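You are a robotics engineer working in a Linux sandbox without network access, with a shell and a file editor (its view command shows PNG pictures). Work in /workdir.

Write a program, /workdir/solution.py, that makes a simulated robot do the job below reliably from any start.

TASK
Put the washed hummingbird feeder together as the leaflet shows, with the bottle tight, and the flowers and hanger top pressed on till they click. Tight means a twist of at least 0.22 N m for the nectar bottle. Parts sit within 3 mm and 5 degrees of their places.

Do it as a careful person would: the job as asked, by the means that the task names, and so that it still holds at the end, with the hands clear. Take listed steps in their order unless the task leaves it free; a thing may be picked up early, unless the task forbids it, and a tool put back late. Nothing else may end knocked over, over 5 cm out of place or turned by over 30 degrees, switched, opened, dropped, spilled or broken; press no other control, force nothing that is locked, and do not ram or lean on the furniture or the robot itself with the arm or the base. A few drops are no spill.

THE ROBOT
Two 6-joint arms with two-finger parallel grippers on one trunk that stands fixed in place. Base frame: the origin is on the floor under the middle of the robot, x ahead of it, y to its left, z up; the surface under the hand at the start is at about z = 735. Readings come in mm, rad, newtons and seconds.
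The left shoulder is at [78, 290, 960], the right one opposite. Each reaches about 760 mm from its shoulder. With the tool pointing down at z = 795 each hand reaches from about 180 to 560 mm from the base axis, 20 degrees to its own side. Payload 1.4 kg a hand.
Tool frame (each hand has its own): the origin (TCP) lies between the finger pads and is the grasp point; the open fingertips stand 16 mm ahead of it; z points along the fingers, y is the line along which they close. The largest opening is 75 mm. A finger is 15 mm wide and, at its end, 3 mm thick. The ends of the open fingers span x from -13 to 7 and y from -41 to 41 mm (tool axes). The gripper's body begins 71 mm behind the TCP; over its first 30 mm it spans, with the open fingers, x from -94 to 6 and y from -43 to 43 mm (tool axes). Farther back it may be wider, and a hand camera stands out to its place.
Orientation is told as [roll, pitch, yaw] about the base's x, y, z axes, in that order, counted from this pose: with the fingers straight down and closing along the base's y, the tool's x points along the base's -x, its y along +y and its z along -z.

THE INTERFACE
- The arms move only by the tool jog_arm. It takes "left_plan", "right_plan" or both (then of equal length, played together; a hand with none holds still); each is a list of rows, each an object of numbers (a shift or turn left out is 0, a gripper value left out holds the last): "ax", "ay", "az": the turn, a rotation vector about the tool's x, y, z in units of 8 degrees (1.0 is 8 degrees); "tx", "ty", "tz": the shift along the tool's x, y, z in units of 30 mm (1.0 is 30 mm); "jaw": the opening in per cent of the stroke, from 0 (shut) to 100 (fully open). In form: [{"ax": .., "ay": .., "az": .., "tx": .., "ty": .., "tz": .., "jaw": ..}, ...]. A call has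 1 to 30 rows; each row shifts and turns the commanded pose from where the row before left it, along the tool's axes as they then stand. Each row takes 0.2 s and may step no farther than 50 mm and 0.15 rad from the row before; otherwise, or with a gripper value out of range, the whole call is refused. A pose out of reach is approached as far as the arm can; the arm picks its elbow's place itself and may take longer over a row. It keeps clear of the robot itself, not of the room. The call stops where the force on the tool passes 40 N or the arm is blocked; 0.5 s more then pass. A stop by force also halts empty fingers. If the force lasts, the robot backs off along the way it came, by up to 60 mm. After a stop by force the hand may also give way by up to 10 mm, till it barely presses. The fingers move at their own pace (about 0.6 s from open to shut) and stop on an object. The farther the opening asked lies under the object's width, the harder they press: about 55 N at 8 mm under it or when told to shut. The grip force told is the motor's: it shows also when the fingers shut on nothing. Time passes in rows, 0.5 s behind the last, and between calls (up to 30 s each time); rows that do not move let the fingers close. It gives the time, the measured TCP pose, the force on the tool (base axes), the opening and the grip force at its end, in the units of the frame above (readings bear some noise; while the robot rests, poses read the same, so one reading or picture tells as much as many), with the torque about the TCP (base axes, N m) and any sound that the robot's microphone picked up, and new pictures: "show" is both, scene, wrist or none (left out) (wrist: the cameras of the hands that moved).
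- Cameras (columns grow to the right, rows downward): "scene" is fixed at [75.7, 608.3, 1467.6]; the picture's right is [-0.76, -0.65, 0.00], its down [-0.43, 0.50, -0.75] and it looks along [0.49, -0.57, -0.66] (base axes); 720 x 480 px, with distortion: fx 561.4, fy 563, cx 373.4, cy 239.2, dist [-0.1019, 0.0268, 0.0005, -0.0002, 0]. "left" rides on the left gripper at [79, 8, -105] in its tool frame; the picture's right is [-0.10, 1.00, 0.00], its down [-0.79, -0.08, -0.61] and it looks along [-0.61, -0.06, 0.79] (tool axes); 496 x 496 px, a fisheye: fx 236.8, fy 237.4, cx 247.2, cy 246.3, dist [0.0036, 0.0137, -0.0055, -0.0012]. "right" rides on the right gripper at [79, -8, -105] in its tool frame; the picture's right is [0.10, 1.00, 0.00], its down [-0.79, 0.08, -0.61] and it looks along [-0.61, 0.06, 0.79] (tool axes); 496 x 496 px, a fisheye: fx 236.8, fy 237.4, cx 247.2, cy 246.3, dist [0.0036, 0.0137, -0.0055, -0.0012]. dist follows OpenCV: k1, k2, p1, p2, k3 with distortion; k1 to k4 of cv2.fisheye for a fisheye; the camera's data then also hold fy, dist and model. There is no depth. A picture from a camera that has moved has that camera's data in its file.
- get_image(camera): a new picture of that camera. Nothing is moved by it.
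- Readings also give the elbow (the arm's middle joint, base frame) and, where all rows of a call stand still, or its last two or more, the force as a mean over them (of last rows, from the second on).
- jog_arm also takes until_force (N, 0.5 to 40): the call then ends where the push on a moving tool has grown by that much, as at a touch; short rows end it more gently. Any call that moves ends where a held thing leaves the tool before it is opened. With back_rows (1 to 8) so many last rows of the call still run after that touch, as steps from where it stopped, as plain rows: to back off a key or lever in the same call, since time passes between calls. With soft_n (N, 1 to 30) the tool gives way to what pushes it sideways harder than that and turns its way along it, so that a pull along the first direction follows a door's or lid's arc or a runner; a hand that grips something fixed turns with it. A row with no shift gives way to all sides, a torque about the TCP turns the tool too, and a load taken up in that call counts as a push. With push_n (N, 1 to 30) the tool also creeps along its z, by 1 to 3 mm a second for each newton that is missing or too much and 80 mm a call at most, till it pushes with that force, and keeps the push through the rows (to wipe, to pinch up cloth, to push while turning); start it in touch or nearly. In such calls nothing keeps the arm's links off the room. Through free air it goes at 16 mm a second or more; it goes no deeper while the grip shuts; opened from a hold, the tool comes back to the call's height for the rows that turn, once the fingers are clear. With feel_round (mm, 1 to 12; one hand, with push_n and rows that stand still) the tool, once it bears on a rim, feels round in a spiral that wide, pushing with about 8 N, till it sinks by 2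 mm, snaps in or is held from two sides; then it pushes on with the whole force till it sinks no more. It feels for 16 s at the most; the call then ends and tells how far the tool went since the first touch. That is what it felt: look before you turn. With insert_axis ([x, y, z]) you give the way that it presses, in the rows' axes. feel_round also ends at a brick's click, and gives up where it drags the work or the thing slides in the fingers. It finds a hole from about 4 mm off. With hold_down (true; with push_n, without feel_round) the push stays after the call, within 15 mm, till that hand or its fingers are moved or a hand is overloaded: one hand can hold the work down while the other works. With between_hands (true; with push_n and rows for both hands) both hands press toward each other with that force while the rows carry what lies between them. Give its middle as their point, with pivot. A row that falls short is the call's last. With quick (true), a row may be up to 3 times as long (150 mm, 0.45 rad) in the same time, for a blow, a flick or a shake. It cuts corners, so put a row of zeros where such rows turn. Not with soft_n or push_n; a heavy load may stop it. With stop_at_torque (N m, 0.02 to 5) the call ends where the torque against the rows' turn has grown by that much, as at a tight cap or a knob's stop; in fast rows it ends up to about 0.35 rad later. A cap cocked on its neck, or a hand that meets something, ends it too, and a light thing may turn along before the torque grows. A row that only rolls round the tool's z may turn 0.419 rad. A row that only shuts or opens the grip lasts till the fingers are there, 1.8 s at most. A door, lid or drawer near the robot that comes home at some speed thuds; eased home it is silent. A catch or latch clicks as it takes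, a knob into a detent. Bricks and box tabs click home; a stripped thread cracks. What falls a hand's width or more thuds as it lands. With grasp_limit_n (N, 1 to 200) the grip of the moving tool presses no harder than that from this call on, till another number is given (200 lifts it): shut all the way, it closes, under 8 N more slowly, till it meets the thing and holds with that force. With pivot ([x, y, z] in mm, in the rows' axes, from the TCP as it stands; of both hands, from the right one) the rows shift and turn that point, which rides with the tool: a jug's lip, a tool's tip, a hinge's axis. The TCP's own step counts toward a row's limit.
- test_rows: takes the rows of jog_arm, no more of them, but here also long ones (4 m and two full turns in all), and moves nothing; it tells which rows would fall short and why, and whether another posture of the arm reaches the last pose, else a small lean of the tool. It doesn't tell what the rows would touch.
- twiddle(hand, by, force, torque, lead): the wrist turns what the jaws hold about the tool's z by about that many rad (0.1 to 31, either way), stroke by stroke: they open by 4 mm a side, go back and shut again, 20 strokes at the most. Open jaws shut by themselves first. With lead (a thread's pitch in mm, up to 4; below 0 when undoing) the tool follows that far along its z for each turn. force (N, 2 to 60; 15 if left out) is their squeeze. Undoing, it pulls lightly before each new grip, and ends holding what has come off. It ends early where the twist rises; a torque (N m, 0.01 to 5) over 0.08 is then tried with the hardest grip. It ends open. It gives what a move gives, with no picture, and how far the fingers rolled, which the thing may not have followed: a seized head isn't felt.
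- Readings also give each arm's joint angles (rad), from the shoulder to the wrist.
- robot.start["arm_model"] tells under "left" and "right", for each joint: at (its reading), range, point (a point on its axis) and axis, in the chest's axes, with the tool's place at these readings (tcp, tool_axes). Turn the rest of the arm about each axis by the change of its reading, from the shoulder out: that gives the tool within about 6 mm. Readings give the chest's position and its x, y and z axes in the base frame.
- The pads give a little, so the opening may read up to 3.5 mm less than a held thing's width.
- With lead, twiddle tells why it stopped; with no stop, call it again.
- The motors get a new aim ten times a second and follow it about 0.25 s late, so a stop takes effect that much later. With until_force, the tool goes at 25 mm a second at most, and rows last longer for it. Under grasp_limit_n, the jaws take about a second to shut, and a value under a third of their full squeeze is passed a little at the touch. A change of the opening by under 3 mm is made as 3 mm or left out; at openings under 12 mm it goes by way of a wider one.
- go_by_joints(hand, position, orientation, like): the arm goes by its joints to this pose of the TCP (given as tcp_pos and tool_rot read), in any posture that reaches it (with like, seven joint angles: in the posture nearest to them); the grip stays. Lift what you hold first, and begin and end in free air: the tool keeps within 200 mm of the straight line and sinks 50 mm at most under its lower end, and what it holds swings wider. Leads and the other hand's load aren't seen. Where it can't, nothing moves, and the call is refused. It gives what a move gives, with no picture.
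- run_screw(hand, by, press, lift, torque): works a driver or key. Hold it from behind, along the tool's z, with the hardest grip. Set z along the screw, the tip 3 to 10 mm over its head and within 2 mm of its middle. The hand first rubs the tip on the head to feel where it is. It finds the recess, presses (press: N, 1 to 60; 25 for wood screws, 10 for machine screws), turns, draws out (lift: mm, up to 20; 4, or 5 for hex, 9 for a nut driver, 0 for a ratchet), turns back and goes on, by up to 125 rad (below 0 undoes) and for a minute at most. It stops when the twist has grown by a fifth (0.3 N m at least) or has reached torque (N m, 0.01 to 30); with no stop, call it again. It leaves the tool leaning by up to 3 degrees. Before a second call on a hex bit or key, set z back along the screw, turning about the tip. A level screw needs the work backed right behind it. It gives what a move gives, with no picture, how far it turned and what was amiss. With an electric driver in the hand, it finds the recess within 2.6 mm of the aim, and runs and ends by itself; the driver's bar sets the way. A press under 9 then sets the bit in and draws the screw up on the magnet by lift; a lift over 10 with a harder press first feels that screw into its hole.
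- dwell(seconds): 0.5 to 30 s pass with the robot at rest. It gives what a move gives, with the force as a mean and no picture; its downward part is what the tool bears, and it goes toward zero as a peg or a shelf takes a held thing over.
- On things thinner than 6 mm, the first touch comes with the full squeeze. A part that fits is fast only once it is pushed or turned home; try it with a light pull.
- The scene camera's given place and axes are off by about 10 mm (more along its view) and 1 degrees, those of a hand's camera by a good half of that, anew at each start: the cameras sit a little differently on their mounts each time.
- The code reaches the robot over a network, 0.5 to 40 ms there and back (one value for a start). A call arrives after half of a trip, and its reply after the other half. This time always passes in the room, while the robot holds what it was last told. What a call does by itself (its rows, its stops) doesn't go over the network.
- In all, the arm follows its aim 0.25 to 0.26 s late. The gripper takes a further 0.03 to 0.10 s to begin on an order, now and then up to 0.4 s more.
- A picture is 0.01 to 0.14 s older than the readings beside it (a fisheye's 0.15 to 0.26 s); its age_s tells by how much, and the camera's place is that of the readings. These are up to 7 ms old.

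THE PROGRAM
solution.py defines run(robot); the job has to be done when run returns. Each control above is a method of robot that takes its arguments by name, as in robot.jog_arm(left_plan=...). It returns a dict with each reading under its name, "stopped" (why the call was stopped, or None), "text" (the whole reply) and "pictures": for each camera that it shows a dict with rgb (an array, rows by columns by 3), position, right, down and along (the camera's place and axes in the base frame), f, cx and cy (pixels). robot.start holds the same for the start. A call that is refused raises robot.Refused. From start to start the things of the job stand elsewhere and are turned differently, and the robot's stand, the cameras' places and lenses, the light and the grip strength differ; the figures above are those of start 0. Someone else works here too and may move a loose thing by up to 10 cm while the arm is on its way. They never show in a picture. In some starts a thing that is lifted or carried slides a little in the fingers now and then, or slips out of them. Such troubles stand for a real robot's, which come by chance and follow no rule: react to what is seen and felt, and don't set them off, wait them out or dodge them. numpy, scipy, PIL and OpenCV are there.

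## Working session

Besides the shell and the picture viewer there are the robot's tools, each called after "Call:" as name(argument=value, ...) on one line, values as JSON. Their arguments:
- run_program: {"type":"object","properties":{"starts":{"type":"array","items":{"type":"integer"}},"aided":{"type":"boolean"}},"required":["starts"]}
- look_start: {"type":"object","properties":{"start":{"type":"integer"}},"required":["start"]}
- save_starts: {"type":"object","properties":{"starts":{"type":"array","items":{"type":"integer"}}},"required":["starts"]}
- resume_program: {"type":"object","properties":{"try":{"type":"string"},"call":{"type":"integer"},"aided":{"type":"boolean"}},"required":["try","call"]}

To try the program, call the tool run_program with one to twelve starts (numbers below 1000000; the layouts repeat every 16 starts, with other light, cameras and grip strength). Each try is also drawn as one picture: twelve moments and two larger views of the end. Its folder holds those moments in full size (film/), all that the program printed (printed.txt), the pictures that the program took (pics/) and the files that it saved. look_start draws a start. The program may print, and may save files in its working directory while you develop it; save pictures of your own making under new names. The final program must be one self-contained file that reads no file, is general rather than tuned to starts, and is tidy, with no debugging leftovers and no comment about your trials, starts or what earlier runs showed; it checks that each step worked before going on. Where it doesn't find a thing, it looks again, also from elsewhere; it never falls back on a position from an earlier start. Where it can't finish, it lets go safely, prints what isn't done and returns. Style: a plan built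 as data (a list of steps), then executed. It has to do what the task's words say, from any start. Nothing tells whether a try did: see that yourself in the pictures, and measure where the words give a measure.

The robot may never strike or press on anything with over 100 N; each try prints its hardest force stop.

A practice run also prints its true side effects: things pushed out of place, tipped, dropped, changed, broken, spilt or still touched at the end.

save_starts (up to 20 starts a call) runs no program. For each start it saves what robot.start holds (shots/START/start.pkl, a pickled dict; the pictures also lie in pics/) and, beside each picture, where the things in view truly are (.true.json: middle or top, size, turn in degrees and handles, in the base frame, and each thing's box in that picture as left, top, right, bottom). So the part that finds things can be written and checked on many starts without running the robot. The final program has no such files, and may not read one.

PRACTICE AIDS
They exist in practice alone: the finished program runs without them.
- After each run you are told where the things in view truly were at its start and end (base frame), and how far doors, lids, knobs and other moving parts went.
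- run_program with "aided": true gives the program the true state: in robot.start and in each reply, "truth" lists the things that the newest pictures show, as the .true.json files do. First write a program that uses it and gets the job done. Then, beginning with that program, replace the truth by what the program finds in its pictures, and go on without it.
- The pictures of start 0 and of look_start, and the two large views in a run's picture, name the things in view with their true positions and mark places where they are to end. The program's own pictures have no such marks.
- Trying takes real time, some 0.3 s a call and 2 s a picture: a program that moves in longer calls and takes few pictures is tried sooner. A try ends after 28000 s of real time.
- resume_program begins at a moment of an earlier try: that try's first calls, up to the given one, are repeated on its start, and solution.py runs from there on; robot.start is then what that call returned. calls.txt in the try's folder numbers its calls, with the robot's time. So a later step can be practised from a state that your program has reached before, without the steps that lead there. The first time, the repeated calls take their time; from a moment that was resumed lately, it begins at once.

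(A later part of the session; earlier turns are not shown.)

```bash
cd /workdir && cat dev/src/e_world.py dev/src/g_find.py
```

```text
from d_arm import *  # dev
from b_parts import *  # dev
# ---------------------------------------------------------------------------
# What is on the table, and the room that it leaves for the hands
# ---------------------------------------------------------------------------

TABLE_TOP, MAT_TOP = 735.0, 747.0
UNSEEN = 895.0  # nothing on the table is higher than this
MAT_HALF = np.array([165.0, 355.0])
LEAFLET = Shape([(np.vstack([box((168, 300), (-208, 208), (-12,)), box((275, 300), (-208, 208), (310,))]), WHITE)], step=100)


def skin(corners, spacing):
    """Points along the edges and face diagonals of a convex body."""
    pairs = {tuple(sorted(pair)) for face in ConvexHull(corners).simplices for pair in itertools.combinations(face, 2)}
    points = np.vstack([corners, *(Shape.dots(corners[a], corners[b], spacing) for a, b in pairs)])
    return points[np.unique(np.floor(points / (0.6 * spacing)), axis=0, return_index=True)[1]]


@lru_cache(None)
def hand_skin(width):
    fingers = make_hand(width).solids[:-1]
    body = box((-94, 9), (-48, 48), (-100, -62))
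    camera = box((64, 94), (-22, 22), (-127, -96))
    boom = box((0, 70), (-12, 12), (-135, -115))
    wrist = lathe([(36, -110), (36, -250)], 6, at=(-44, 0))
    points = [s.corners for s in fingers] + [skin(s.corners, 5 + 1.5 * k) for k, s in enumerate(fingers)]
    points += [body, camera, skin(body, 24), skin(camera, 16), skin(boom, 30), skin(wrist, 45)]
    return np.unique(np.vstack(points).round(2), axis=0)


@lru_cache(None)
def part_skin(kind):
    return np.vstack([skin(s.corners, 5) for s in SHAPES[kind].solids])


class Part:
    """A part, where it was last seen, and how well."""

    def __init__(self, kind, pose, merit=0.0):
        self.kind, self.pose, self.merit = kind, pose, merit
        self.seen = pose  # as the camera has it, which may be a little over or under the ground

    @property
    def shape(self):
        return SHAPES[self.kind]

    @property
    def middle(self):
        return apply(self.pose, self.shape.middle)

    @property
    def tilt(self):
        return angle(self.pose[:3, 2], Z)


class World:
    """The arms, the table, the mat (a frame at the middle of its top), the leaflet behind it, and the parts."""

    def __init__(self, arms):
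        self.arms = arms
        self.floor = UNSEEN  # the hands stay above this
        self.mat = self.site = shift(570, 0, MAT_TOP)  # the site is where the feeder is put together
        self.dish = Part("dish", self.site)
        self.parts = [self.dish]
        self.mounted = {}  # (kind, number) of a seat: the part on it
        self.surveyed = self.tight = False
        self.missed = self.site[:3, 3]  # where a part was last missed
        self.shake = 0.0  # grows with each mishap, so that the next try goes another way
        self.rng = np.random.default_rng(0)

    @property
    def feeder(self):
        return [self.dish, *self.mounted.values()]

    def loose(self, kind=None):
        return [part for part in self.parts if part not in self.feeder and kind in (None, part.kind)]

    def base(self, kind):
        """The part that carries those of this kind."""
        return self.mounted.get((JOINTS[kind].base, 0), self.dish)

    def seat(self, kind, number):
        return self.base(kind).pose @ turn(Z * number * np.pi / 3) @ shift(JOINTS[kind].at)

    def free_seats(self, kind):
        return [number for number in range(JOINTS[kind].count) if (kind, number) not in self.mounted]

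    def put(self, part, pose):
        """Notes a new pose; the feeder's parts move together."""
        move = pose @ inv(part.pose)
        for each in self.carried(part):
            each.pose = trued(move @ each.pose)

    def carried(self, part):
        """What moves with a part."""
        return self.feeder if part in self.feeder else [part]

    def forget(self, part):
        if part in self.loose():
            self.parts.remove(part)
            self.missed = part.middle

    def off_mat(self, p):
        """How far points lie beside the mat; negative over it."""
        return (abs(apply(inv(self.mat), p)[..., :2]) - MAT_HALF).max(-1)

    def ground(self, p):
        return np.where(self.off_mat(p) < 0, MAT_TOP, TABLE_TOP)

    def room(self, poses, points, ignore=(), most=25.0):
        """The least distance from the points, carried to each pose, to anything."""
        p = apply(poses, points)
        room = np.minimum(p[..., 2] - self.floor, np.maximum(self.off_mat(p) - 1, p[..., 2] - MAT_TOP)).clip(max=most)
        lowest, highest = p.min((0, 1)) - most, p.max((0, 1)) + most
        for shape, pose in [(LEAFLET, self.mat)] + [(part.shape, part.pose) for part in self.parts if part not in ignore]:
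            corners = apply(pose, shape.corners)
            low, high = corners.min(0), corners.max(0)
            if (low < highest).all() and (high > lowest).all():
                near = np.nonzero((p[..., 2] < high[2] + most) & (p[..., 0] > low[0] - most))
                inside = ((p[near] > low - most) & (p[near] < high + most)).all(1)
                near = tuple(index[inside] for index in near)
                room[near] = np.minimum(room[near], shape.distance(apply(inv(pose), p[near])))
        return room.min(-1)
from e_world import *  # dev
# ---------------------------------------------------------------------------
# Finding the mat and the coloured parts
# ---------------------------------------------------------------------------

# How many there are, their colour, the middle of their thickest piece, how thick a patch of colour they
# make (from its middle to its edge), the tilts at which they rest on flat ground, and the most they lean.
Looks = namedtuple("Looks", "count colour core thick rests leans")
LOOKS = {
    "perch": Looks(6, GREEN, (0, 0, 7.5), (4, 13), (0,), 180),
    "flower": Looks(6, YELLOW, (0, 0, 11), (5, 18), (0, 65, 180), 180),
    "cover": Looks(1, RED, (0, 0, 7), (18, 90), (0,), 35),
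    "hanger": Looks(1, RED, (0, 0, 8), (8, 33), (0,), 125),
    "bottle": Looks(1, RED, (0, 0, 7.5), (6, 26), (0, 90), 110),
}
HUES = {GREEN: (75, 175, 0.17, 0.06), YELLOW: (40, 68, 0.25, 0.45), RED: (335, 372, 0.16, 0.25)}  # hues, least saturation and value
SIGHT = 430.0  # parts farther from the camera than this are not judged


def tinted(view, colour):
    first, last, saturation, value = HUES[colour]
    h, s, v = cv2.split(view.hsv)
    return ((h - first) % 360 < last - first) & (s > saturation) & (v > value)


def find_mat(views, dish):
    """The rectangle that holds most grey and least wood in the views, seen from above."""
    step, cells = 3.0, np.arange(-200, 201)
    points = apply(shift(dish[:3, 3]), np.stack(np.meshgrid(cells * step, cells * step, [0], indexing="ij"), -1).reshape(-1, 3))
    votes = np.zeros((2, len(points)))
    for view in views:
        h, s, v = view.sample(view.hsv, view.project(points).reshape(len(cells), -1, 2)).reshape(-1, 3).T
        weight = view.sees(points) / norm(points - view.pose[:3, 3], axis=1) ** 6
        votes += weight * np.array([(s < 0.25) & (v > 0.3), (s > 0.25) & (abs(h - 30) < 10)])
    grey = ((votes[0] - votes[1]) / (votes.sum(0) + 700.0 ** -6)).reshape(len(cells), -1)
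    found = []
    for yaw in np.arange(-15, 15.1, 0.25):
        level = cv2.warpAffine(grey, cv2.getRotationMatrix2D((200, 200), -yaw, 1), grey.shape)
        held = cv2.blur(level, tuple(int(n) for n in MAT_HALF[::-1] // step * 2 + 1))
        at = cells[list(np.unravel_index(held.argmax(), held.shape))] * step
        found.append((held.max(), shift(dish[:3, 3]) @ turn(Z * rad(yaw)) @ shift(*at, 0)))
    return max(found, key=lambda pair: pair[0])[1]


def screen(view, world, *sought):
    """Lets everything known, but for the parts sought, stand in the way of the view."""
    view.screens[1:] = [(LEAFLET, world.mat, 0)] + [(p.shape, p.pose, 0.5) for p in world.parts if p not in sought]


def paint(view, shape, pose, margin=0):
    """The pixels that a shape's opaque solids cover."""
    mask = np.zeros(view.rgb.shape[:2], np.uint8)
    for solid, colour in zip(shape.solids, shape.colours):
        if colour != CLEAR:
            outline = cv2.convexHull(np.rint(view.project(apply(pose, solid.corners)) * 8).astype(np.int32))
            cv2.fillConvexPoly(mask, outline, 1, shift=3)
    return cv2.dilate(mask, np.ones((2 * margin + 1,) * 2, np.uint8)) > 0


@lru_cache(None)
def grains(kind):
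    """Points that fill a part's coloured surface, counted from its core, and the size of a cell that they fill."""
    shape = SHAPES[kind]
    cell = shape.radius / 11
    p = shape.middle + np.mgrid[-15:16, -15:16, -15:16].reshape(3, -1).T * cell * 0.75
    depth = np.min([s.distance(p) for s, colour in zip(shape.solids, shape.colours) if colour != CLEAR], axis=0)
    return p[(depth < -0.1 * cell) & (depth > -cell)] - LOOKS[kind].core, cell


def overlap(view, gain, kind, cores, R):
    """For each place of the core and orientation, the sum of gain under the part's silhouette, and its area."""
    points, cell = grains(kind)
    pitch = cell * view.focal[0] / norm(cores[0] - view.pose[:3, 3])
    corner, size = view.project(cores[0]) - 32 * pitch, 64
    coarse = view.sample(cv2.GaussianBlur(gain, (0, 0), 0.3 * pitch), corner + pitch * np.mgrid[:size, :size].transpose(2, 1, 0))
    cells = np.clip(np.rint((view.project(apply(frame(R, cores), points)) - corner) / pitch), 0, size - 1).astype(int)
    covered = np.zeros((len(R), size * size), np.float32)
    np.put_along_axis(covered, cells[..., 1] * size + cells[..., 0], 1, 1)
    return covered @ coarse.ravel() * pitch ** 2, covered.sum(1) * pitch ** 2


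def guesses(view, gain, kind, pixel, ground):
    """(pose, whether it rests flat) for the ways in which a part whose core shows at the pixel fills the gain."""
    rng = np.random.default_rng(0)
    shape, looks = SHAPES[kind], LOOKS[kind]
    flat = np.concatenate([about(2, rad(np.arange(0, 360, 5))) @ about(0, rad(tilt)) for tilt in looks.rests])
    R = np.concatenate([flat, Rotation.random(600, 0).as_matrix()])
    R = R[R[:, 2, 2] > np.cos(rad(looks.leans))] if looks.leans < 180 else R
    heights = -(apply(frame(R), shape.corners - looks.core)[..., 2]).min(1)
    cores = view.on_level([pixel], ground + heights[:, None])
    scores = overlap(view, gain, kind, cores, R)[0]
    groups = np.rint(R[:, :, 2]) @ [1, 3, 9] + 30 * (np.arange(len(R)) < len(flat))
    leaders = sorted((np.flatnonzero(groups == g)[scores[groups == g].argmax()] for g in np.unique(groups)), key=lambda k: -scores[k])
    for k in [k for k in leaders if k < len(flat)][:4] + [k for k in leaders if k >= len(flat)][:5]:
        T, rests = frame(R[k], cores[k]), k < len(flat)
        for deg in (10, 5, 2.5):
            moves = rng.normal(size=(50, 6)) * np.r_[[0.4 * deg] * 2, 0, [rad(deg) * (not rests)] * 2, rad(deg)]
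            moves[0] = 0
            R_new, at = rot(moves[:, 3:]) @ T[:3, :3], T[:3, 3] + moves[:, :3]
            best = overlap(view, gain, kind, at, R_new)[0].argmax()
            T = frame(R_new[best], at[best])
        yield T @ shift(np.negative(looks.core)), rests


def identify(view, world, kind, pixel, gain, known=None):
    """The part of this kind that best explains the colour at a pixel, or None."""
    shape, core, eye = SHAPES[kind], LOOKS[kind].core, view.pose[:3, 3]
    place = view.on_level([pixel], MAT_TOP + 8)[0]
    starts = list(guesses(view, gain, kind, pixel, world.ground(place)))
    if known:
        starts.append((known.pose, known.tilt < 2))
    found = []
    for pose, rests in starts:
        spin = 20 * (kind in ROUND)
        cov = spread((3, 3, 6), 0, swing(Z, unit(apply(pose, core) - eye))) + spread(0, (0, 0, spin), pose)
        fit = best_fit([view], shape, pose, cov + spread(0, (0.7, 0.7, 5) if rests else 250 / (shape.radius + 10)), 3)
        total, area = overlap(view, gain, kind, apply(fit.pose, core)[None], fit.pose[None, :3, :3])
        found.append((fit, (fit.score - 0.25) * fit.count, total[0], area[0], rests))
    edges, colour = (max(1, *(f[k] for f in found)) for k in (1, 2))
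    fit, _, total, area, _ = max(found, key=lambda f: f[1] / edges + f[0].score + 1.5 * f[2] / colour + 0.12 * f[4])
    log("    guess", kind, place, [(round(angle(f[0].pose[:3, 2], Z)), int(100 * f[0].score), int(100 * f[1] / edges), int(100 * f[2] / colour)) for f in found], total / area, fit.count)  # dev
    if fit.score > 0.35 and total > 0.1 * area:
        return Part(kind, fit.pose, fit.score + 0.2 * total / area - norm(place - eye) / 600)


def bedded(world, part, eye):
    """The part's pose, slid along the line of sight until it rests on what is under it."""
    slides = np.arange(-14, 14.1, 0.5)
    poses = shift(slides[:, None] * unit(part.middle - eye)) @ part.pose
    room = world.room(poses, part_skin(part.kind), [part], most=8)
    return poses[np.argmin(abs(room) + 0.05 * abs(slides))]


def take_stock(world, view, held=None, recheck=()):
    """Brings the loose parts in the view up to date: forgets those that are gone, adds those that are new."""
    eye = view.pose[:3, 3]
    pixels = np.indices(view.rgb.shape[:2]).transpose(1, 2, 0)[..., ::-1]
    blocked = paint(view, *view.screens[0][:2], 3) | ~view.inside(pixels)
    masks = {colour: tinted(view, colour) for colour in HUES}
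    for part in world.loose():
        screen(view, world, part)
        core = apply(part.pose, [LOOKS[part.kind].core])
        in_view = view.sees(apply(part.pose, grains(part.kind)[0] + LOOKS[part.kind].core)).mean() > 0.7
        if in_view and part not in (held, *recheck) and norm(core - eye) < SIGHT:
            near = cv2.dilate(masks[LOOKS[part.kind].colour].astype(np.uint8), np.ones((int(3000 / norm(core - eye)),) * 2))
            if near[paint(view, part.shape, part.pose) & ~blocked].mean() < 0.4:
                log("  gone", part.kind, part.middle)  # dev
                world.forget(part)
    for colour, mask in masks.items():
        kinds = [kind for kind, looks in LOOKS.items() if looks.colour == colour]
        free = cv2.morphologyEx(mask.astype(np.uint8), cv2.MORPH_CLOSE, np.ones((3, 3), np.uint8)) > 0
        outlines = cv2.findContours(free.astype(np.uint8), cv2.RETR_EXTERNAL, cv2.CHAIN_APPROX_NONE)[0]
        free = cv2.drawContours(free.astype(np.uint8), outlines, -1, 1, -1) > 0
        settled = [p for p in world.parts if p not in recheck]
        unknown = blocked.copy()
        for part in settled:
            if part.kind in kinds and (eye - part.middle) @ view.pose[:3, 2] < 0:
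                unknown |= paint(view, part.shape, part.pose, 5)
        free &= ~unknown
        others = np.any([m for c, m in masks.items() if c != colour], axis=0)
        for _ in range(14):
            depth = cv2.distanceTransform(free.astype(np.uint8), cv2.DIST_L2, 5)
            pixel = np.unravel_index(cv2.GaussianBlur(depth, (0, 0), 1.5).argmax(), depth.shape)[::-1]
            thick = depth[pixel[::-1]]
            if thick < 3:
                break
            place = view.on_level([pixel], MAT_TOP + 8)
            gain = np.where(free, 1, np.where(unknown | others, -0.1, -1)).astype(np.float32)
            size = thick * norm(place - eye) / view.focal[0]
            on_table = (abs(apply(inv(world.mat), place)[0, :2] + (40, 0)) < (330, 560)).all()
            screen(view, world, *world.parts)
            part = None
            if on_table and norm(place - eye) < SIGHT and view.sees(place)[0]:
                screen(view, world, *recheck)
                known = min((p for p in recheck if p.kind in kinds), key=lambda p: norm(p.middle - place), default=None)
                known = known if known and norm(known.middle - place) < known.shape.radius + 15 else None
                parts = [identify(view, world, kind, pixel, gain, known if known and known.kind == kind else None)
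                         for kind in kinds if LOOKS[kind].thick[0] < size < LOOKS[kind].thick[1]]
                part = max(filter(None, parts), key=lambda p: p.merit, default=None)
            if part:
                unknown |= paint(view, part.shape, part.pose, 3)
                note(world, part, eye)
            free &= ~unknown & (norm(pixels - pixel, axis=-1) > 1.5 * thick)


def note(world, seen, eye):
    """Files a sighting under the part that it must be; the better sighting counts."""
    same = sorted(world.loose(seen.kind), key=lambda p: norm(p.middle - seen.middle))
    if same and norm(same[0].middle - seen.middle) < 0.9 * seen.shape.radius:
        part = same[0]
    elif sum(p.kind == seen.kind for p in world.parts) < LOOKS[seen.kind].count:
        part = Part(seen.kind, seen.pose, -np.inf)
        world.parts.append(part)
    elif same:
        part = min(same, key=lambda p: p.merit)
    else:
        return
    log("  seen", seen.kind, seen.middle, seen.tilt, seen.merit, "was", part.merit)  # dev
    if seen.merit > part.merit:
        part.pose, part.seen, part.merit = seen.pose, seen.pose, seen.merit
        part.pose = bedded(world, part, eye)
```

```bash
cd /workdir && cat dev/src/f_plan.py dev/src/h_start.py dev/src/i_look.py
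```

```text
from g_find import *  # dev
# ---------------------------------------------------------------------------
# Choosing grips and ways
# ---------------------------------------------------------------------------

# Where a part can be pinched: the middle, the width, the closing axis (None: any level one),
# how far the fingertips may pass the middle, and the cost of that pinch.
Pinch = namedtuple("Pinch", "middle width axis depths cost")
PINCHES = {
    "dish": [Pinch(42 * Z, 21.8, None, (10, 14), 0)],
    "perch": [Pinch(8.5 * Z, 15.9, Y, (2, 3.5, 5), 0), Pinch(10.5 * Z, 15.9, X, (1.5, 3), 1.5), Pinch(7.5 * Z, 15, Z, (2, 5), 1),
              Pinch((29.1, 0, 3.4), 37.4, Y, (1.5,), 4), Pinch((29.1, 12, 3.4), 6.8, X, (1.5,), 5), Pinch((29.1, -12, 3.4), 6.8, X, (1.5,), 5)],
    "cover": [Pinch(17 * Z, 38, None, (1, 2.5, 4), 0)],
    "flower": [Pinch(14 * Z, 28.3, None, (3, 5, 7), 0), Pinch(5 * Z, 18, None, (1.5, 3, 4.5), 0.5)],
    "bottle": [Pinch(98 * Z, 55, None, (10, 16), 0), Pinch(72 * Z, 55, None, (10, 16), 0.3)],
    "hanger": [Pinch(4.5 * Z, 55, None, (0, 1, 2.5), 0)],
}
# How a part can be let go on flat ground: axis and angle of its tilt, the tilt that it falls to, the cost.
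DROPS = {
    "perch": [(Y, 0, 0, 0), (Y, -20, 0, 1), (Y, 20, 0, 1), (X, -20, 0, 1), (X, 20, 0, 1), (Y, -90, -90, 1), (Y, -110, -90, 2)],
    "cover": [(Y, 0, 0, 0)],
    "flower": [(Y, 0, 0, 0), (Y, 65, 65, 0.5), (Y, 90, 65, 1), (Y, 98, 65, 1.5), (Y, 105, 65, 3)],
    "bottle": [(Y, 0, 0, 1), (Y, 90, 90, 1)],
    "hanger": [(Y, 0, 0, 0), (Y, 30, 0, 1), (Y, 55, 0, 2)],
}
Grips = namedtuple("Grips", "poses widths costs")
Leg = namedtuple("Leg", "cost arm pick put width goal")  # tool poses; goal is None where the part is set down on the way
SLACK = 14  # how much wider than a part the fingers open
LIFT = 30.0
REGRIP = 3.0  # the cost of setting a part down on the way
SITE_RADIUS = 122.0
TURNS = {**FOLD, "dish": 1}  # like positions that are as good as each other


@lru_cache(None)
def grips(kind):
    """Tool poses in the part's frame, but for those that its symmetry repeats."""
    rows = []
    for pinch in PINCHES[kind]:
        axes = about(2, rad(np.arange(0, 360 / TURNS[kind], 15))) @ Y if pinch.axis is None else [pinch.axis, -pinch.axis]
        for y, depth in itertools.product(axes, pinch.depths):
            z = -Z if abs(y[2]) < 0.5 else X
            R = np.c_[np.cross(y, z), y, z] @ about(1, rad(np.arange(0, 360, 5)))
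            poses = frame(R, pinch.middle - R @ [1 - 0.5 * depth, 0, TIP - depth])
            room = SHAPES[kind].distance(apply(poses, hand_skin(int(pinch.width) + 5))).min(1)
            cost = pinch.cost + 0.6 * (1 - depth / max(pinch.depths))
            rows += [(T, pinch.width, cost) for T in poses[room > 1]]
    return Grips(*map(np.array, zip(*rows)))


def spins(kind, pose):
    """The poses that look like this one; for a round part, one of them has its y axis level."""
    first = np.arctan2(pose[2, 1], pose[2, 0]) if kind in ROUND else 0
    return pose @ frame(about(2, first + 2 * np.pi * np.arange(TURNS[kind]) / TURNS[kind]))


def strain(arm, poses):
    """What it costs the arm to be near its limits; infinite beyond them."""
    q = inverse(shift(-arm.root - arm.flaws[12:]) @ poses) - arm.flaws[:6]
    free = np.minimum(q - LOWEST, HIGHEST - q).min(-1)
    free[free > 0.05] = arm.leeway(q[free > 0.05])
    cost = 12 * np.maximum(0.3 - free, 0) + 3 * np.maximum(1.0 - q[..., 2], 0) ** 2 + 0.3 * q[..., 4] ** 2 + 0.05 * q[..., 5] ** 2
    return np.where(free > 0.05, cost, np.inf)


def crowding(room):
    """What it costs the hand to have so little room; infinite where it has none."""
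    return np.where(room > 1.2, 0.3 * np.maximum(4 - room, 0) + 0.04 * np.maximum(12 - room, 0), np.inf)


def backed(poses, by=LIFT):
    """Where a hand comes from to reach these poses."""
    return shift(by * unit(Z - poses[..., :3, 2])) @ poses


def rough_effort(arm, kind, poses, ground, hover=None):
    """For each pose of a part on bare ground and each grip, the arm's strain and the hand's height over the ground.

    With hover, the hand comes straight down from that height."""
    options = grips(kind)
    heights = np.einsum("ni,gij->ngj", poses[:, 2], options.poses)
    room = np.zeros(heights.shape[:2])
    for width in np.unique(options.widths):
        points, g = hand_skin(int(width + SLACK)), options.widths == width
        room[:, g] = (heights[:, g, :3] @ points[ConvexHull(points).vertices].T).min(-1) + heights[:, g, 3] - np.reshape(ground, (-1, 1))
    n, g = np.nonzero(room > 1.2)
    tools, cost = poses[n] @ options.poses[g], np.full(room.shape, np.inf)
    cost[n, g] = strain(arm, tools) + 0.3 * strain(arm, backed(tools) if hover is None else shift(Z * hover) @ tools)
    return cost, room


def effort(world, arm, kind, poses, ignore, hover=None):
    """What it costs to have the hand on a part amid everything else, for each of its poses and each grip."""
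    options, cost = grips(kind), rough_effort(arm, kind, poses, TABLE_TOP, hover)[0]
    for back, slack, weight in ((0, SLACK, 1), (0, 3, 0), (12, SLACK, 0)):
        for width in np.unique(options.widths):
            pairs = np.argwhere((cost < np.inf) & (options.widths == width))
            for first in range(0, len(pairs), 200):
                n, g = pairs[first:first + 200].T
                room = world.room(backed(poses[n] @ options.poses[g], back), hand_skin(int(width + slack)), ignore, most=12)
                cost[n, g] += crowding(room if weight else np.where(room > 1.2, 12, 0))
    return cost


def free_spots(world, part):
    """Places to set a part down: between the arms, and near and far for each of them."""
    p = np.mgrid[300:640:10, -440:441:10, :1].reshape(3, -1).T.astype(float)
    p[:, 2] = world.ground(p)
    room = np.minimum(abs(world.off_mat(p)) + 12, norm(p - world.site[:3, 3], axis=1) - SITE_RADIUS + 25)
    for other in world.parts:
        if other is not part:
            room = np.minimum(room, norm((p - other.middle)[:, :2], axis=1) - other.shape.radius)
    room -= part.shape.radius
    wishes = [(320, 0), (330, 240), (330, -240), (500, 270), (500, -270)]
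    costs = [norm(p[:, :2] - wish, axis=1) + 3 * np.maximum(45 - room, 0) + 1e4 * (room < 15) for wish in wishes]
    return np.unique([p[cost.argmin()] for cost in costs if cost.min() < 1e4], axis=0)


def stops(world, part):
    """Ways to set a part down: its pose when let go, the cost, which rest it comes to, and whether that is the same."""
    kind, rows = part.kind, []
    for spot, (axis, tilt, rest, cost), yaw in itertools.product(free_spots(world, part), DROPS[kind], range(0, 360, 15)):
        for spin in (0, 180) if kind in ROUND and tilt else (0,):
            R = about(2, rad(yaw)) @ rot(axis * rad(tilt)) @ about(2, rad(spin))
            at = np.r_[-(R @ part.shape.middle)[:2], -(part.shape.corners @ R[2]).min()]
            rows.append((frame(R, spot + at), cost, (*spot, rest, yaw * (rest != 0 or kind not in ROUND)), tilt == rest))
    poses, costs, rests, stays = map(np.array, zip(*rows))
    return poses, costs, np.unique(rests, axis=0, return_inverse=True)[1].ravel(), stays


def plan_leg(world, arms, part, goals=(), hover=LIFT, shake=0.0):
    """The first move on the cheapest way of a part to one of the goals; with no goals, to any free spot.

    shake varies the costs, so that another try takes another grip."""
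    kind, options = part.kind, grips(part.kind)
    own = options.costs + shake * np.random.default_rng(int(1000 * shake)).random(len(options.costs))
    sources = spins(kind, part.pose)
    ends = np.array([pose for goal in goals for pose in spins(kind, goal)]).reshape(-1, 4, 4)
    picks = {arm: effort(world, arm, kind, sources, [part]) + own for arm in arms}
    if min(cost.min() for cost in picks.values()) == np.inf:
        return None
    puts = {arm: effort(world, arm, kind, ends, world.carried(part), hover) + 0.035 * np.degrees(np.arccos(-options.poses[:, 2, 2])) for arm in arms}
    exact = {arm: np.ones(len(ends), bool) for arm in arms}

    def cheapest():
        while True:
            totals = np.array([picks[arm].min(0) + puts[arm].min(0, initial=np.inf) for arm in arms])
            a, g = np.unravel_index(totals.argmin(), totals.shape)
            if totals[a, g] == np.inf:
                return None
            arm = arms[a]
            n = puts[arm][:, g].argmin()
            if exact[arm][n]:
                goal = n // TURNS[kind] if n < len(goals) * TURNS[kind] else None
                return Leg(totals[a, g], arm, sources[picks[arm][:, g].argmin()] @ options.poses[g], ends[n] @ options.poses[g], options.widths[g], goal)
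            puts[arm][n], exact[arm][n] = effort(world, arm, kind, ends[n:n + 1], [part])[0] + costs[n - len(ends)], True

    leg = cheapest()
    if kind not in DROPS or (leg and leg.cost < 1.5 * REGRIP):
        return leg
    poses, costs, rests, stays = stops(world, part)
    there = {}
    for arm in arms:
        cost, room = rough_effort(arm, kind, poses, world.ground(poses[:, :3, 3]))
        there[arm] = cost + crowding(room)
    onward = np.full(rests.max() + 1, np.inf)  # the cost from each rest on
    for _ in range(3):
        for arm in arms:
            finish = np.vstack([puts[arm], there[arm] + (costs + onward[rests])[:, None]]).min(0)
            np.minimum.at(onward, rests[stays], REGRIP + (there[arm][stays] + own + finish).min(1))
    costs = costs + (onward[rests] if len(goals) else 0)
    ends = np.concatenate([ends, poses])
    for arm in arms:
        puts[arm], exact[arm] = np.vstack([puts[arm], there[arm] + costs[:, None]]), np.r_[exact[arm], np.zeros(len(poses), bool)]
    return cheapest()


def resting_place(world, arm):
    """The best pose in which to set the held part down, with the grip as it is."""
    part = arm.held
    if part is world.dish:
        poses = world.site @ frame(about(2, rad(np.arange(0, 360, 15))))
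        costs = np.zeros(len(poses))
    else:
        poses, costs = stops(world, part)[:2]
        poses, costs = np.concatenate([spins(part.kind, pose) for pose in poses]), np.repeat(costs, TURNS[part.kind])
    tools = poses @ inv(arm.in_hand)
    costs = costs + strain(arm, tools) + strain(arm, shift(Z * 20) @ tools)
    for k in np.argsort(costs)[:3000]:
        if costs[k] < np.inf and world.room(tools[k:k + 1], hand_skin(round(arm.width + SLACK)), world.feeder + [part])[0] > 1:
            return poses[k]
    raise Mishap(f"there is no place for the {part.kind}")


def raised(arm, q, rise, pull):
    """Joint angles for the hand higher up and nearer to the shoulder; where they are out of reach, the shoulder alone lifts it."""
    T = arm.tool(q)
    straight = arm.joints(shift(Z * rise + pull * unit((arm.root - T[:3, 3]) * [1, 1, 0])) @ T)
    return next((p for p in (straight, q - np.eye(6)[1] * rise / 400) if rise > 0 and arm.leeway(p) > min(arm.leeway(q), 0.03)), q)


def route(world, arm, goal):
    """Joint angles that take the hand, and what it holds, to the goal clear of everything."""
    ends, points, carried = np.array([arm.q, arm.joints(goal)]), hand_skin(round(arm.width)), []
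    if arm.held:
        carried = world.carried(arm.held)
        points = np.vstack([points, *(apply(arm.in_hand @ inv(arm.held.pose) @ part.pose, part_skin(part.kind)) for part in carried)])
    tools = arm.tool(ends)
    rooms = world.room(tools, points, carried)
    lead = (tools[:, 2, 3] - tools[:, 2, 3].min()) * (rooms > 24)  # an end that is high and free needs less of a rise
    best, most = None, -np.inf
    for rise, pull in ((0, 0), (30, 0), (30, 20), (70, 10), (70, 50), (130, 30), (130, 90), (190, 120)):
        first, last = (raised(arm, q, rise - ahead, pull) for q, ahead in zip(ends, lead))
        legs = ((ends[0], first, 18), (first, last, 30), (last, ends[1], 18))
        path = np.vstack([sweep(a, b, pace) for a, b, pace in legs if pace == 30 or (a != b).any()])
        checked = np.vstack([(np.vstack([arm.q, path[:-1]]) + path) / 2, path])
        poses = arm.tool(checked)
        need = np.min([room + 0.25 * norm(gap(T, poses) * [1, 1, 1, 100, 100, 100], axis=1) for room, T in zip(rooms, tools)], 0) - 3
        room = world.room(poses, points, carried)
        spare = (room - np.minimum(need, 22)).min()
        if spare > most and (room > np.minimum(need - 6, 6)).all() and arm.leeway(checked).min() > min(arm.leeway(ends[0]), 0) - 0.03:
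            best, most = path, spare
        if most > 0:
            break
    if best is None:
        raise Mishap("there is no clear way")
    return best


def home(arm):
    return frame(DOWN, (240, 450 * arm.side, 975))


def is_home(arm):
    return norm(gap(arm.pose, home(arm))[:3]) < 40


def go(world, arm, goal):
    """Takes the hand to the goal, with the other one out of the way."""
    for each in sorted(world.arms, key=lambda each: each is arm):
        if each.adrift and world.room(each.pose[None], hand_skin(round(each.width)), [each.held])[0] > 10:
            each.anchor()
        if each is arm or not is_home(each):
            each.travel(route(world, each, goal if each is arm else home(each)))
from f_plan import *  # dev
# ---------------------------------------------------------------------------
# Getting to know the arms: each looks at the dish from many postures
# ---------------------------------------------------------------------------


def find_mount(arm, picture):
    """Corrects the camera's place on the hand by where it sees the open fingers."""
    lever = np.eye(6)
    lever[:3, 3:] = np.cross(np.eye(3), arm.mount[:3, 3])
    fit = best_fit([View(picture, arm.mount)], make_hand(round(arm.width)), np.eye(4), lever @ spread(5, 0.5) @ lever.T, 8)
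    if fit.score > 0.5:
        arm.mount = inv(fit.pose) @ arm.mount
    log("mount", arm.name, fit.score, gap(np.eye(4), fit.pose))  # dev


def search_dish(view, doubt):
    """The dish's pose, sought all over the middle of the table; doubt is the camera's error in degrees."""
    starts = [shift(x, y, MAT_TOP) @ turn(Z * rad(yaw)) for x in range(410, 720, 70) for y in range(-280, 281, 70) for yaw in (0, 30)]
    fit = max((fit_shape([view], SHAPES["dish"], T, spread((25, 25, 6 * doubt), (doubt, doubt, 10))) for T in starts), key=lambda f: f.score)
    log("search", fit.score, fit.count, fit.pose[:3, 3])  # dev
    if fit.score > 0.33 and fit.count > 100:
        return frame(about(2, heading(fit.pose)), (*fit.pose[:2, 3], MAT_TOP))


def find_dish(robot, world):
    picture = robot.get_image(camera="scene")["pictures"]["scene"]
    dish = search_dish(View(picture, camera_pose(picture)), 0.8)
    for y, arm in itertools.product((150, 0, 250), world.arms):
        if dish is None:
            go(world, arm, frame(upright(rad(-25 * arm.side), rad(35)), (430, y * arm.side, 970)))
            dish = search_dish(arm.look(), 3)
    if dish is None:
        raise Mishap("the dish was not found")
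    world.dish.pose, world.mat = dish, shift(dish[:3, 3] - 50 * X)


def vantages(world, arm, count):
    """Tool poses from which the camera sees the dish, as unlike in the joints as can be, the most ordinary first."""
    low = max(world.floor, MAT_TOP) + 40
    place = world.rng.uniform((270, -170, low), (620, 430, low + 130), (40000, 3)) * (1, arm.side, 1)
    azimuth, lean, roll = world.rng.uniform((-0.7, -0.2, -np.pi), (0.7, 1, np.pi), (len(place), 3)).T
    T = frame(upright(azimuth + np.arctan2(*(place - arm.root).T[1::-1]), lean, roll), place)
    eye = T @ arm.mount
    seen = apply(inv(eye), [world.dish.middle])[:, 0]
    good = (abs(unit(seen)[:, 0]) < 0.45) & (abs(unit(seen)[:, 1] + 0.45) < 0.17) & (seen[:, 2] > 150)
    good &= (unit(eye[:, :3, 3] - world.dish.middle)[:, 2] > 0.5) & (arm.leeway(arm.joints(T)) > 0.15)
    T = T[good][np.argsort(np.maximum(norm(seen[good], axis=1), 340), kind="stable")[:500]]
    T = T[world.room(T, hand_skin(75)) > 20]
    q = arm.joints(T) * [2.5, 2, 2, 1.5, 1.5, 0.7]
    chosen = [np.argmin(norm(q - np.median(q, 0), axis=1))] if len(T) else []
    while 0 < len(chosen) < count:
        chosen.append(np.argmax(norm(q[:, None] - q[chosen], axis=2).min(1)))
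    order = chosen[:1]
    while left := [k for k in chosen if k not in order]:
        order.append(min(left, key=lambda k: norm(q[k] - q[order[-1]])))
    return T[order]


def solve_flaws(arm, mount, rounds):
    """Sets the arm's flaws so that all sightings (joint angles, dish from the camera) of each round agree.

    The first round's dish fixes the frame; a later one may lie a little off. Gives its pose and the worst misfit."""
    q, seen, number = map(np.array, zip(*[(*sighting, k) for k, (_, sightings) in enumerate(rounds) for sighting in sightings]))
    noise = np.repeat([1, rad(0.3)], 3) * np.maximum(norm(seen[:, :3, 3], axis=1, keepdims=True) / 300, 1)

    def unpack(x):
        moves = np.r_[0, 0, 0, x[21:]].reshape(-1, 3) @ np.diag([6, 6, 0, 0, 0, rad(2)])[[0, 1, 5]]
        dishes = np.array([nudge(dish, move) for (dish, _), move in zip(rounds, moves)])
        return USUAL_FLAWS + x[:15] * FLAW_SPREAD, nudge(np.eye(4), x[15:21] * np.repeat([0.7, rad(0.3)], 3)) @ mount, dishes

    def misfit(x):
        flaws, camera, dishes = unpack(x)
        return np.r_[(gap(dishes[number], arm.tool(q, flaws) @ camera @ seen) / noise).ravel(), x]

    result = least_squares(misfit, np.zeros(18 + 3 * len(rounds)), loss="soft_l1")
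    arm.flaws, arm.mount, dishes = unpack(result.x)
    S["res"] = result.fun[:6 * len(q)].reshape(-1, 6)  # dev
    return dishes[-1], abs(result.fun[:6 * len(q)]).max()


def calibrate(world, arm):
    """Adds a round of sightings of the dish, where it now stands, to what is known of the arm."""
    before = arm.flaws, arm.mount
    dish = frame(about(2, heading(world.dish.pose)), (*world.dish.pose[:2, 3], MAT_TOP))
    sightings, found, worst = [], dish, 0
    arm.jaws(WIDEST)
    for pose in vantages(world, arm, 8):
        with suppress(Mishap):
            go(world, arm, pose)
        view = arm.look()
        screen(view, world, world.dish)
        doubt = (spread(20, 4), 30) if len(sightings) < 3 and not arm.rounds else (spread(8, 2), 10)
        fit = best_fit([view], SHAPES["dish"], found, *doubt)
        log("  sighting", fit.score, fit.count, gap(found, fit.pose), round(norm(view.pose[:3, 3] - dish[:3, 3])))  # dev
        if fit.score > 0.4 and fit.count > 200:
            sightings.append((arm.q, inv(view.pose) @ fit.pose))
            found, worst = solve_flaws(arm, before[1], arm.rounds + [(dish, sightings)])
    log("flaws", arm.name, len(sightings), worst, str(S["res"].std(0)), str(np.degrees(arm.flaws[:6])), arm.flaws[12:], gap(dish, found))  # dev
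    if len(sightings) < 5 or worst > 7:
        arm.flaws, arm.mount = before
        raise Mishap(f"the {arm.name} hand's sightings of the dish do not agree")
    arm.rounds.append((dish, sightings))
    world.put(world.dish, found)
from h_start import *  # dev
# ---------------------------------------------------------------------------
# Looking: over the table, at one part, at what a hand holds, at the feeder
# ---------------------------------------------------------------------------

# Hand places for a look over the table: x, y to the arm's side, azimuth to that side, lean.
LOOKOUTS = [(330, 400, 10, 15), (520, 400, 10, 35), (510, 110, -20, 35), (330, 110, -25, 15)]


def lookouts(arm, middle, rng=None):
    for place in LOOKOUTS:
        x, y, azimuth, lean = place + (rng.uniform(-1, 1, 4) * (40, 90, 30, 8) if rng else np.zeros(4))
        pose = frame(upright(rad(azimuth * arm.side), rad(lean)), (x, middle + y * arm.side, UNSEEN + 40))
        while arm.leeway(arm.joints(pose)) < 0.08 and pose[0, 3] > 250:
            pose = shift(10 * unit((arm.root - pose[:3, 3]) * [1, 1, 0])) @ pose
        yield pose


def survey(world):
    """Finds the mat and the parts, with both hands' cameras from above."""
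    views, dish = [], world.dish.pose
    grey = apply(dish, np.mgrid[-120:121:8, -120:121:8, :1].reshape(3, -1).T)
    for arm in world.arms[::-1]:
        own = []
        for pose in lookouts(arm, dish[1, 3]):
            with suppress(Mishap):
                go(world, arm, pose)
            own.append(arm.look())
        colours = [view.sample(view.rgb, view.project(grey[view.sees(grey)])[None])[0] for view in own if view.sees(grey).any()]
        arm.white = np.median(np.vstack(colours), axis=0)
        for view in own:
            view.balance(arm.white)
        views += own
    world.mat, world.floor = find_mat(views, dish), TABLE_TOP
    for view in views:
        take_stock(world, view, recheck=world.loose())
    seek(world, LOOKS)
    log("mat", world.mat[:3, 3], np.degrees(heading(world.mat)), missing(world))  # dev


def missing(world):
    return [kind for kind, looks in LOOKS.items() if sum(part.kind == kind for part in world.parts) < looks.count]


def seek(world, kinds):
    """Looks from new places, beginning near where a part was last missed, until no part of these kinds is missing."""
    places = [(arm, pose) for arm in world.arms for pose in lookouts(arm, world.mat[1, 3], world.rng)]
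    near = world.missed
    while places and set(kinds) & set(missing(world)):
        arm, pose = places.pop(int(np.argmin([norm((pose[:3, 3] - near)[:2]) for _, pose in places])))
        if world.room(pose[None], hand_skin(75))[0] > 20:
            arm.jaws(WIDEST)
            go(world, arm, pose)
            take_stock(world, arm.look())


def look_at(world, arm, part):
    """Sees a loose part afresh, and what lies round it; tells whether it is still there."""
    part.merit, view = -np.inf, arm.look()
    take_stock(world, view, recheck=[part])
    if part.merit == -np.inf:
        screen(view, world, part)
        fit = best_fit([view], part.shape, part.pose, spread(6, 4) + spread(0, (0, 0, 20 * (part.kind in ROUND)), part.pose), 12)
        log("  by edges", part.kind, fit.score, fit.count, gap(part.pose, fit.pose))  # dev
        if fit.score > 0.42 and fit.count > 60:
            note(world, Part(part.kind, fit.pose, fit.score - 0.3), view.pose[:3, 3])
        else:
            world.forget(part)
    return part in world.parts


def sight_line(view, part):
    """Axes whose z runs from the camera to the part."""
    return swing(Z, unit(part.middle - view.pose[:3, 3]))


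def follow_part(world, view, part, axes):
    """Brings a part's pose up to date. One view hardly tells its distance, so that is kept unless it has plainly slid."""
    screen(view, world, part)
    spin = spread(0, (0, 0, 12 * (part.kind in ROUND)), part.pose)
    near = best_fit([view], part.shape, part.pose, spread((1.5, 1.5, 0.15), 2, sight_line(view, part)) + spin, 3)
    far = best_fit([view], part.shape, part.pose, spread((4, 1, 4), (2, 10, 2), axes) + 4 * spin, 5)
    fit = far if far.score > near.score + 0.1 else near
    log("    follow", part.kind, near.score, far.score, near.count, gap(part.pose, fit.pose))  # dev
    if fit.score < 0.25:
        raise Mishap(f"the {part.kind} is not where it should be")
    part.pose = fit.pose


def see_held(world, arm, view):
    arm.held.pose = arm.pose @ arm.in_hand
    follow_part(world, view, arm.held, arm.pose)
    arm.in_hand = inv(arm.pose) @ arm.held.pose


def see_feeder(world, view, base, spun=False):
    """Brings the feeder's pose up to date, and that of one of its parts with the most care."""
    screen(view, world, *world.feeder)
    whole = Shape.joined([(part.shape, inv(base.pose) @ part.pose) for part in world.feeder])
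    fit = best_fit([view], whole, base.pose, spread(3, (0.7, 0.7, 15 if spun else 2)), 8 if spun else 4)
    if fit.score < 0.4:
        starts = [shift(x, y, 0) @ base.pose @ turn(Z * rad(yaw))
                  for x, y in itertools.product((-70, -35, 0, 35, 70), repeat=2) for yaw in (0, 25, -25)]
        fit = max([fit] + [fit_shape([view], whole, T, spread((15, 15, 3), (1, 1, 10))) for T in starts], key=lambda f: f.score)
    log("    feeder", fit.score, fit.count, gap(base.pose, fit.pose))  # dev
    if fit.score < 0.3:
        raise Mishap("the feeder is not where it should be")
    world.put(base, fit.pose)
    if len(world.feeder) > 1:
        screen(view, world, base)
        fine = fit_shape([view], base.shape, base.pose, spread(0.5, (0.2, 0.2, 0.5)), search=False)
        log("    fine", fine.score, fine.count, gap(base.pose, fine.pose))  # dev
        if fine.score > 0.4:
            world.put(base, fine.pose)
```

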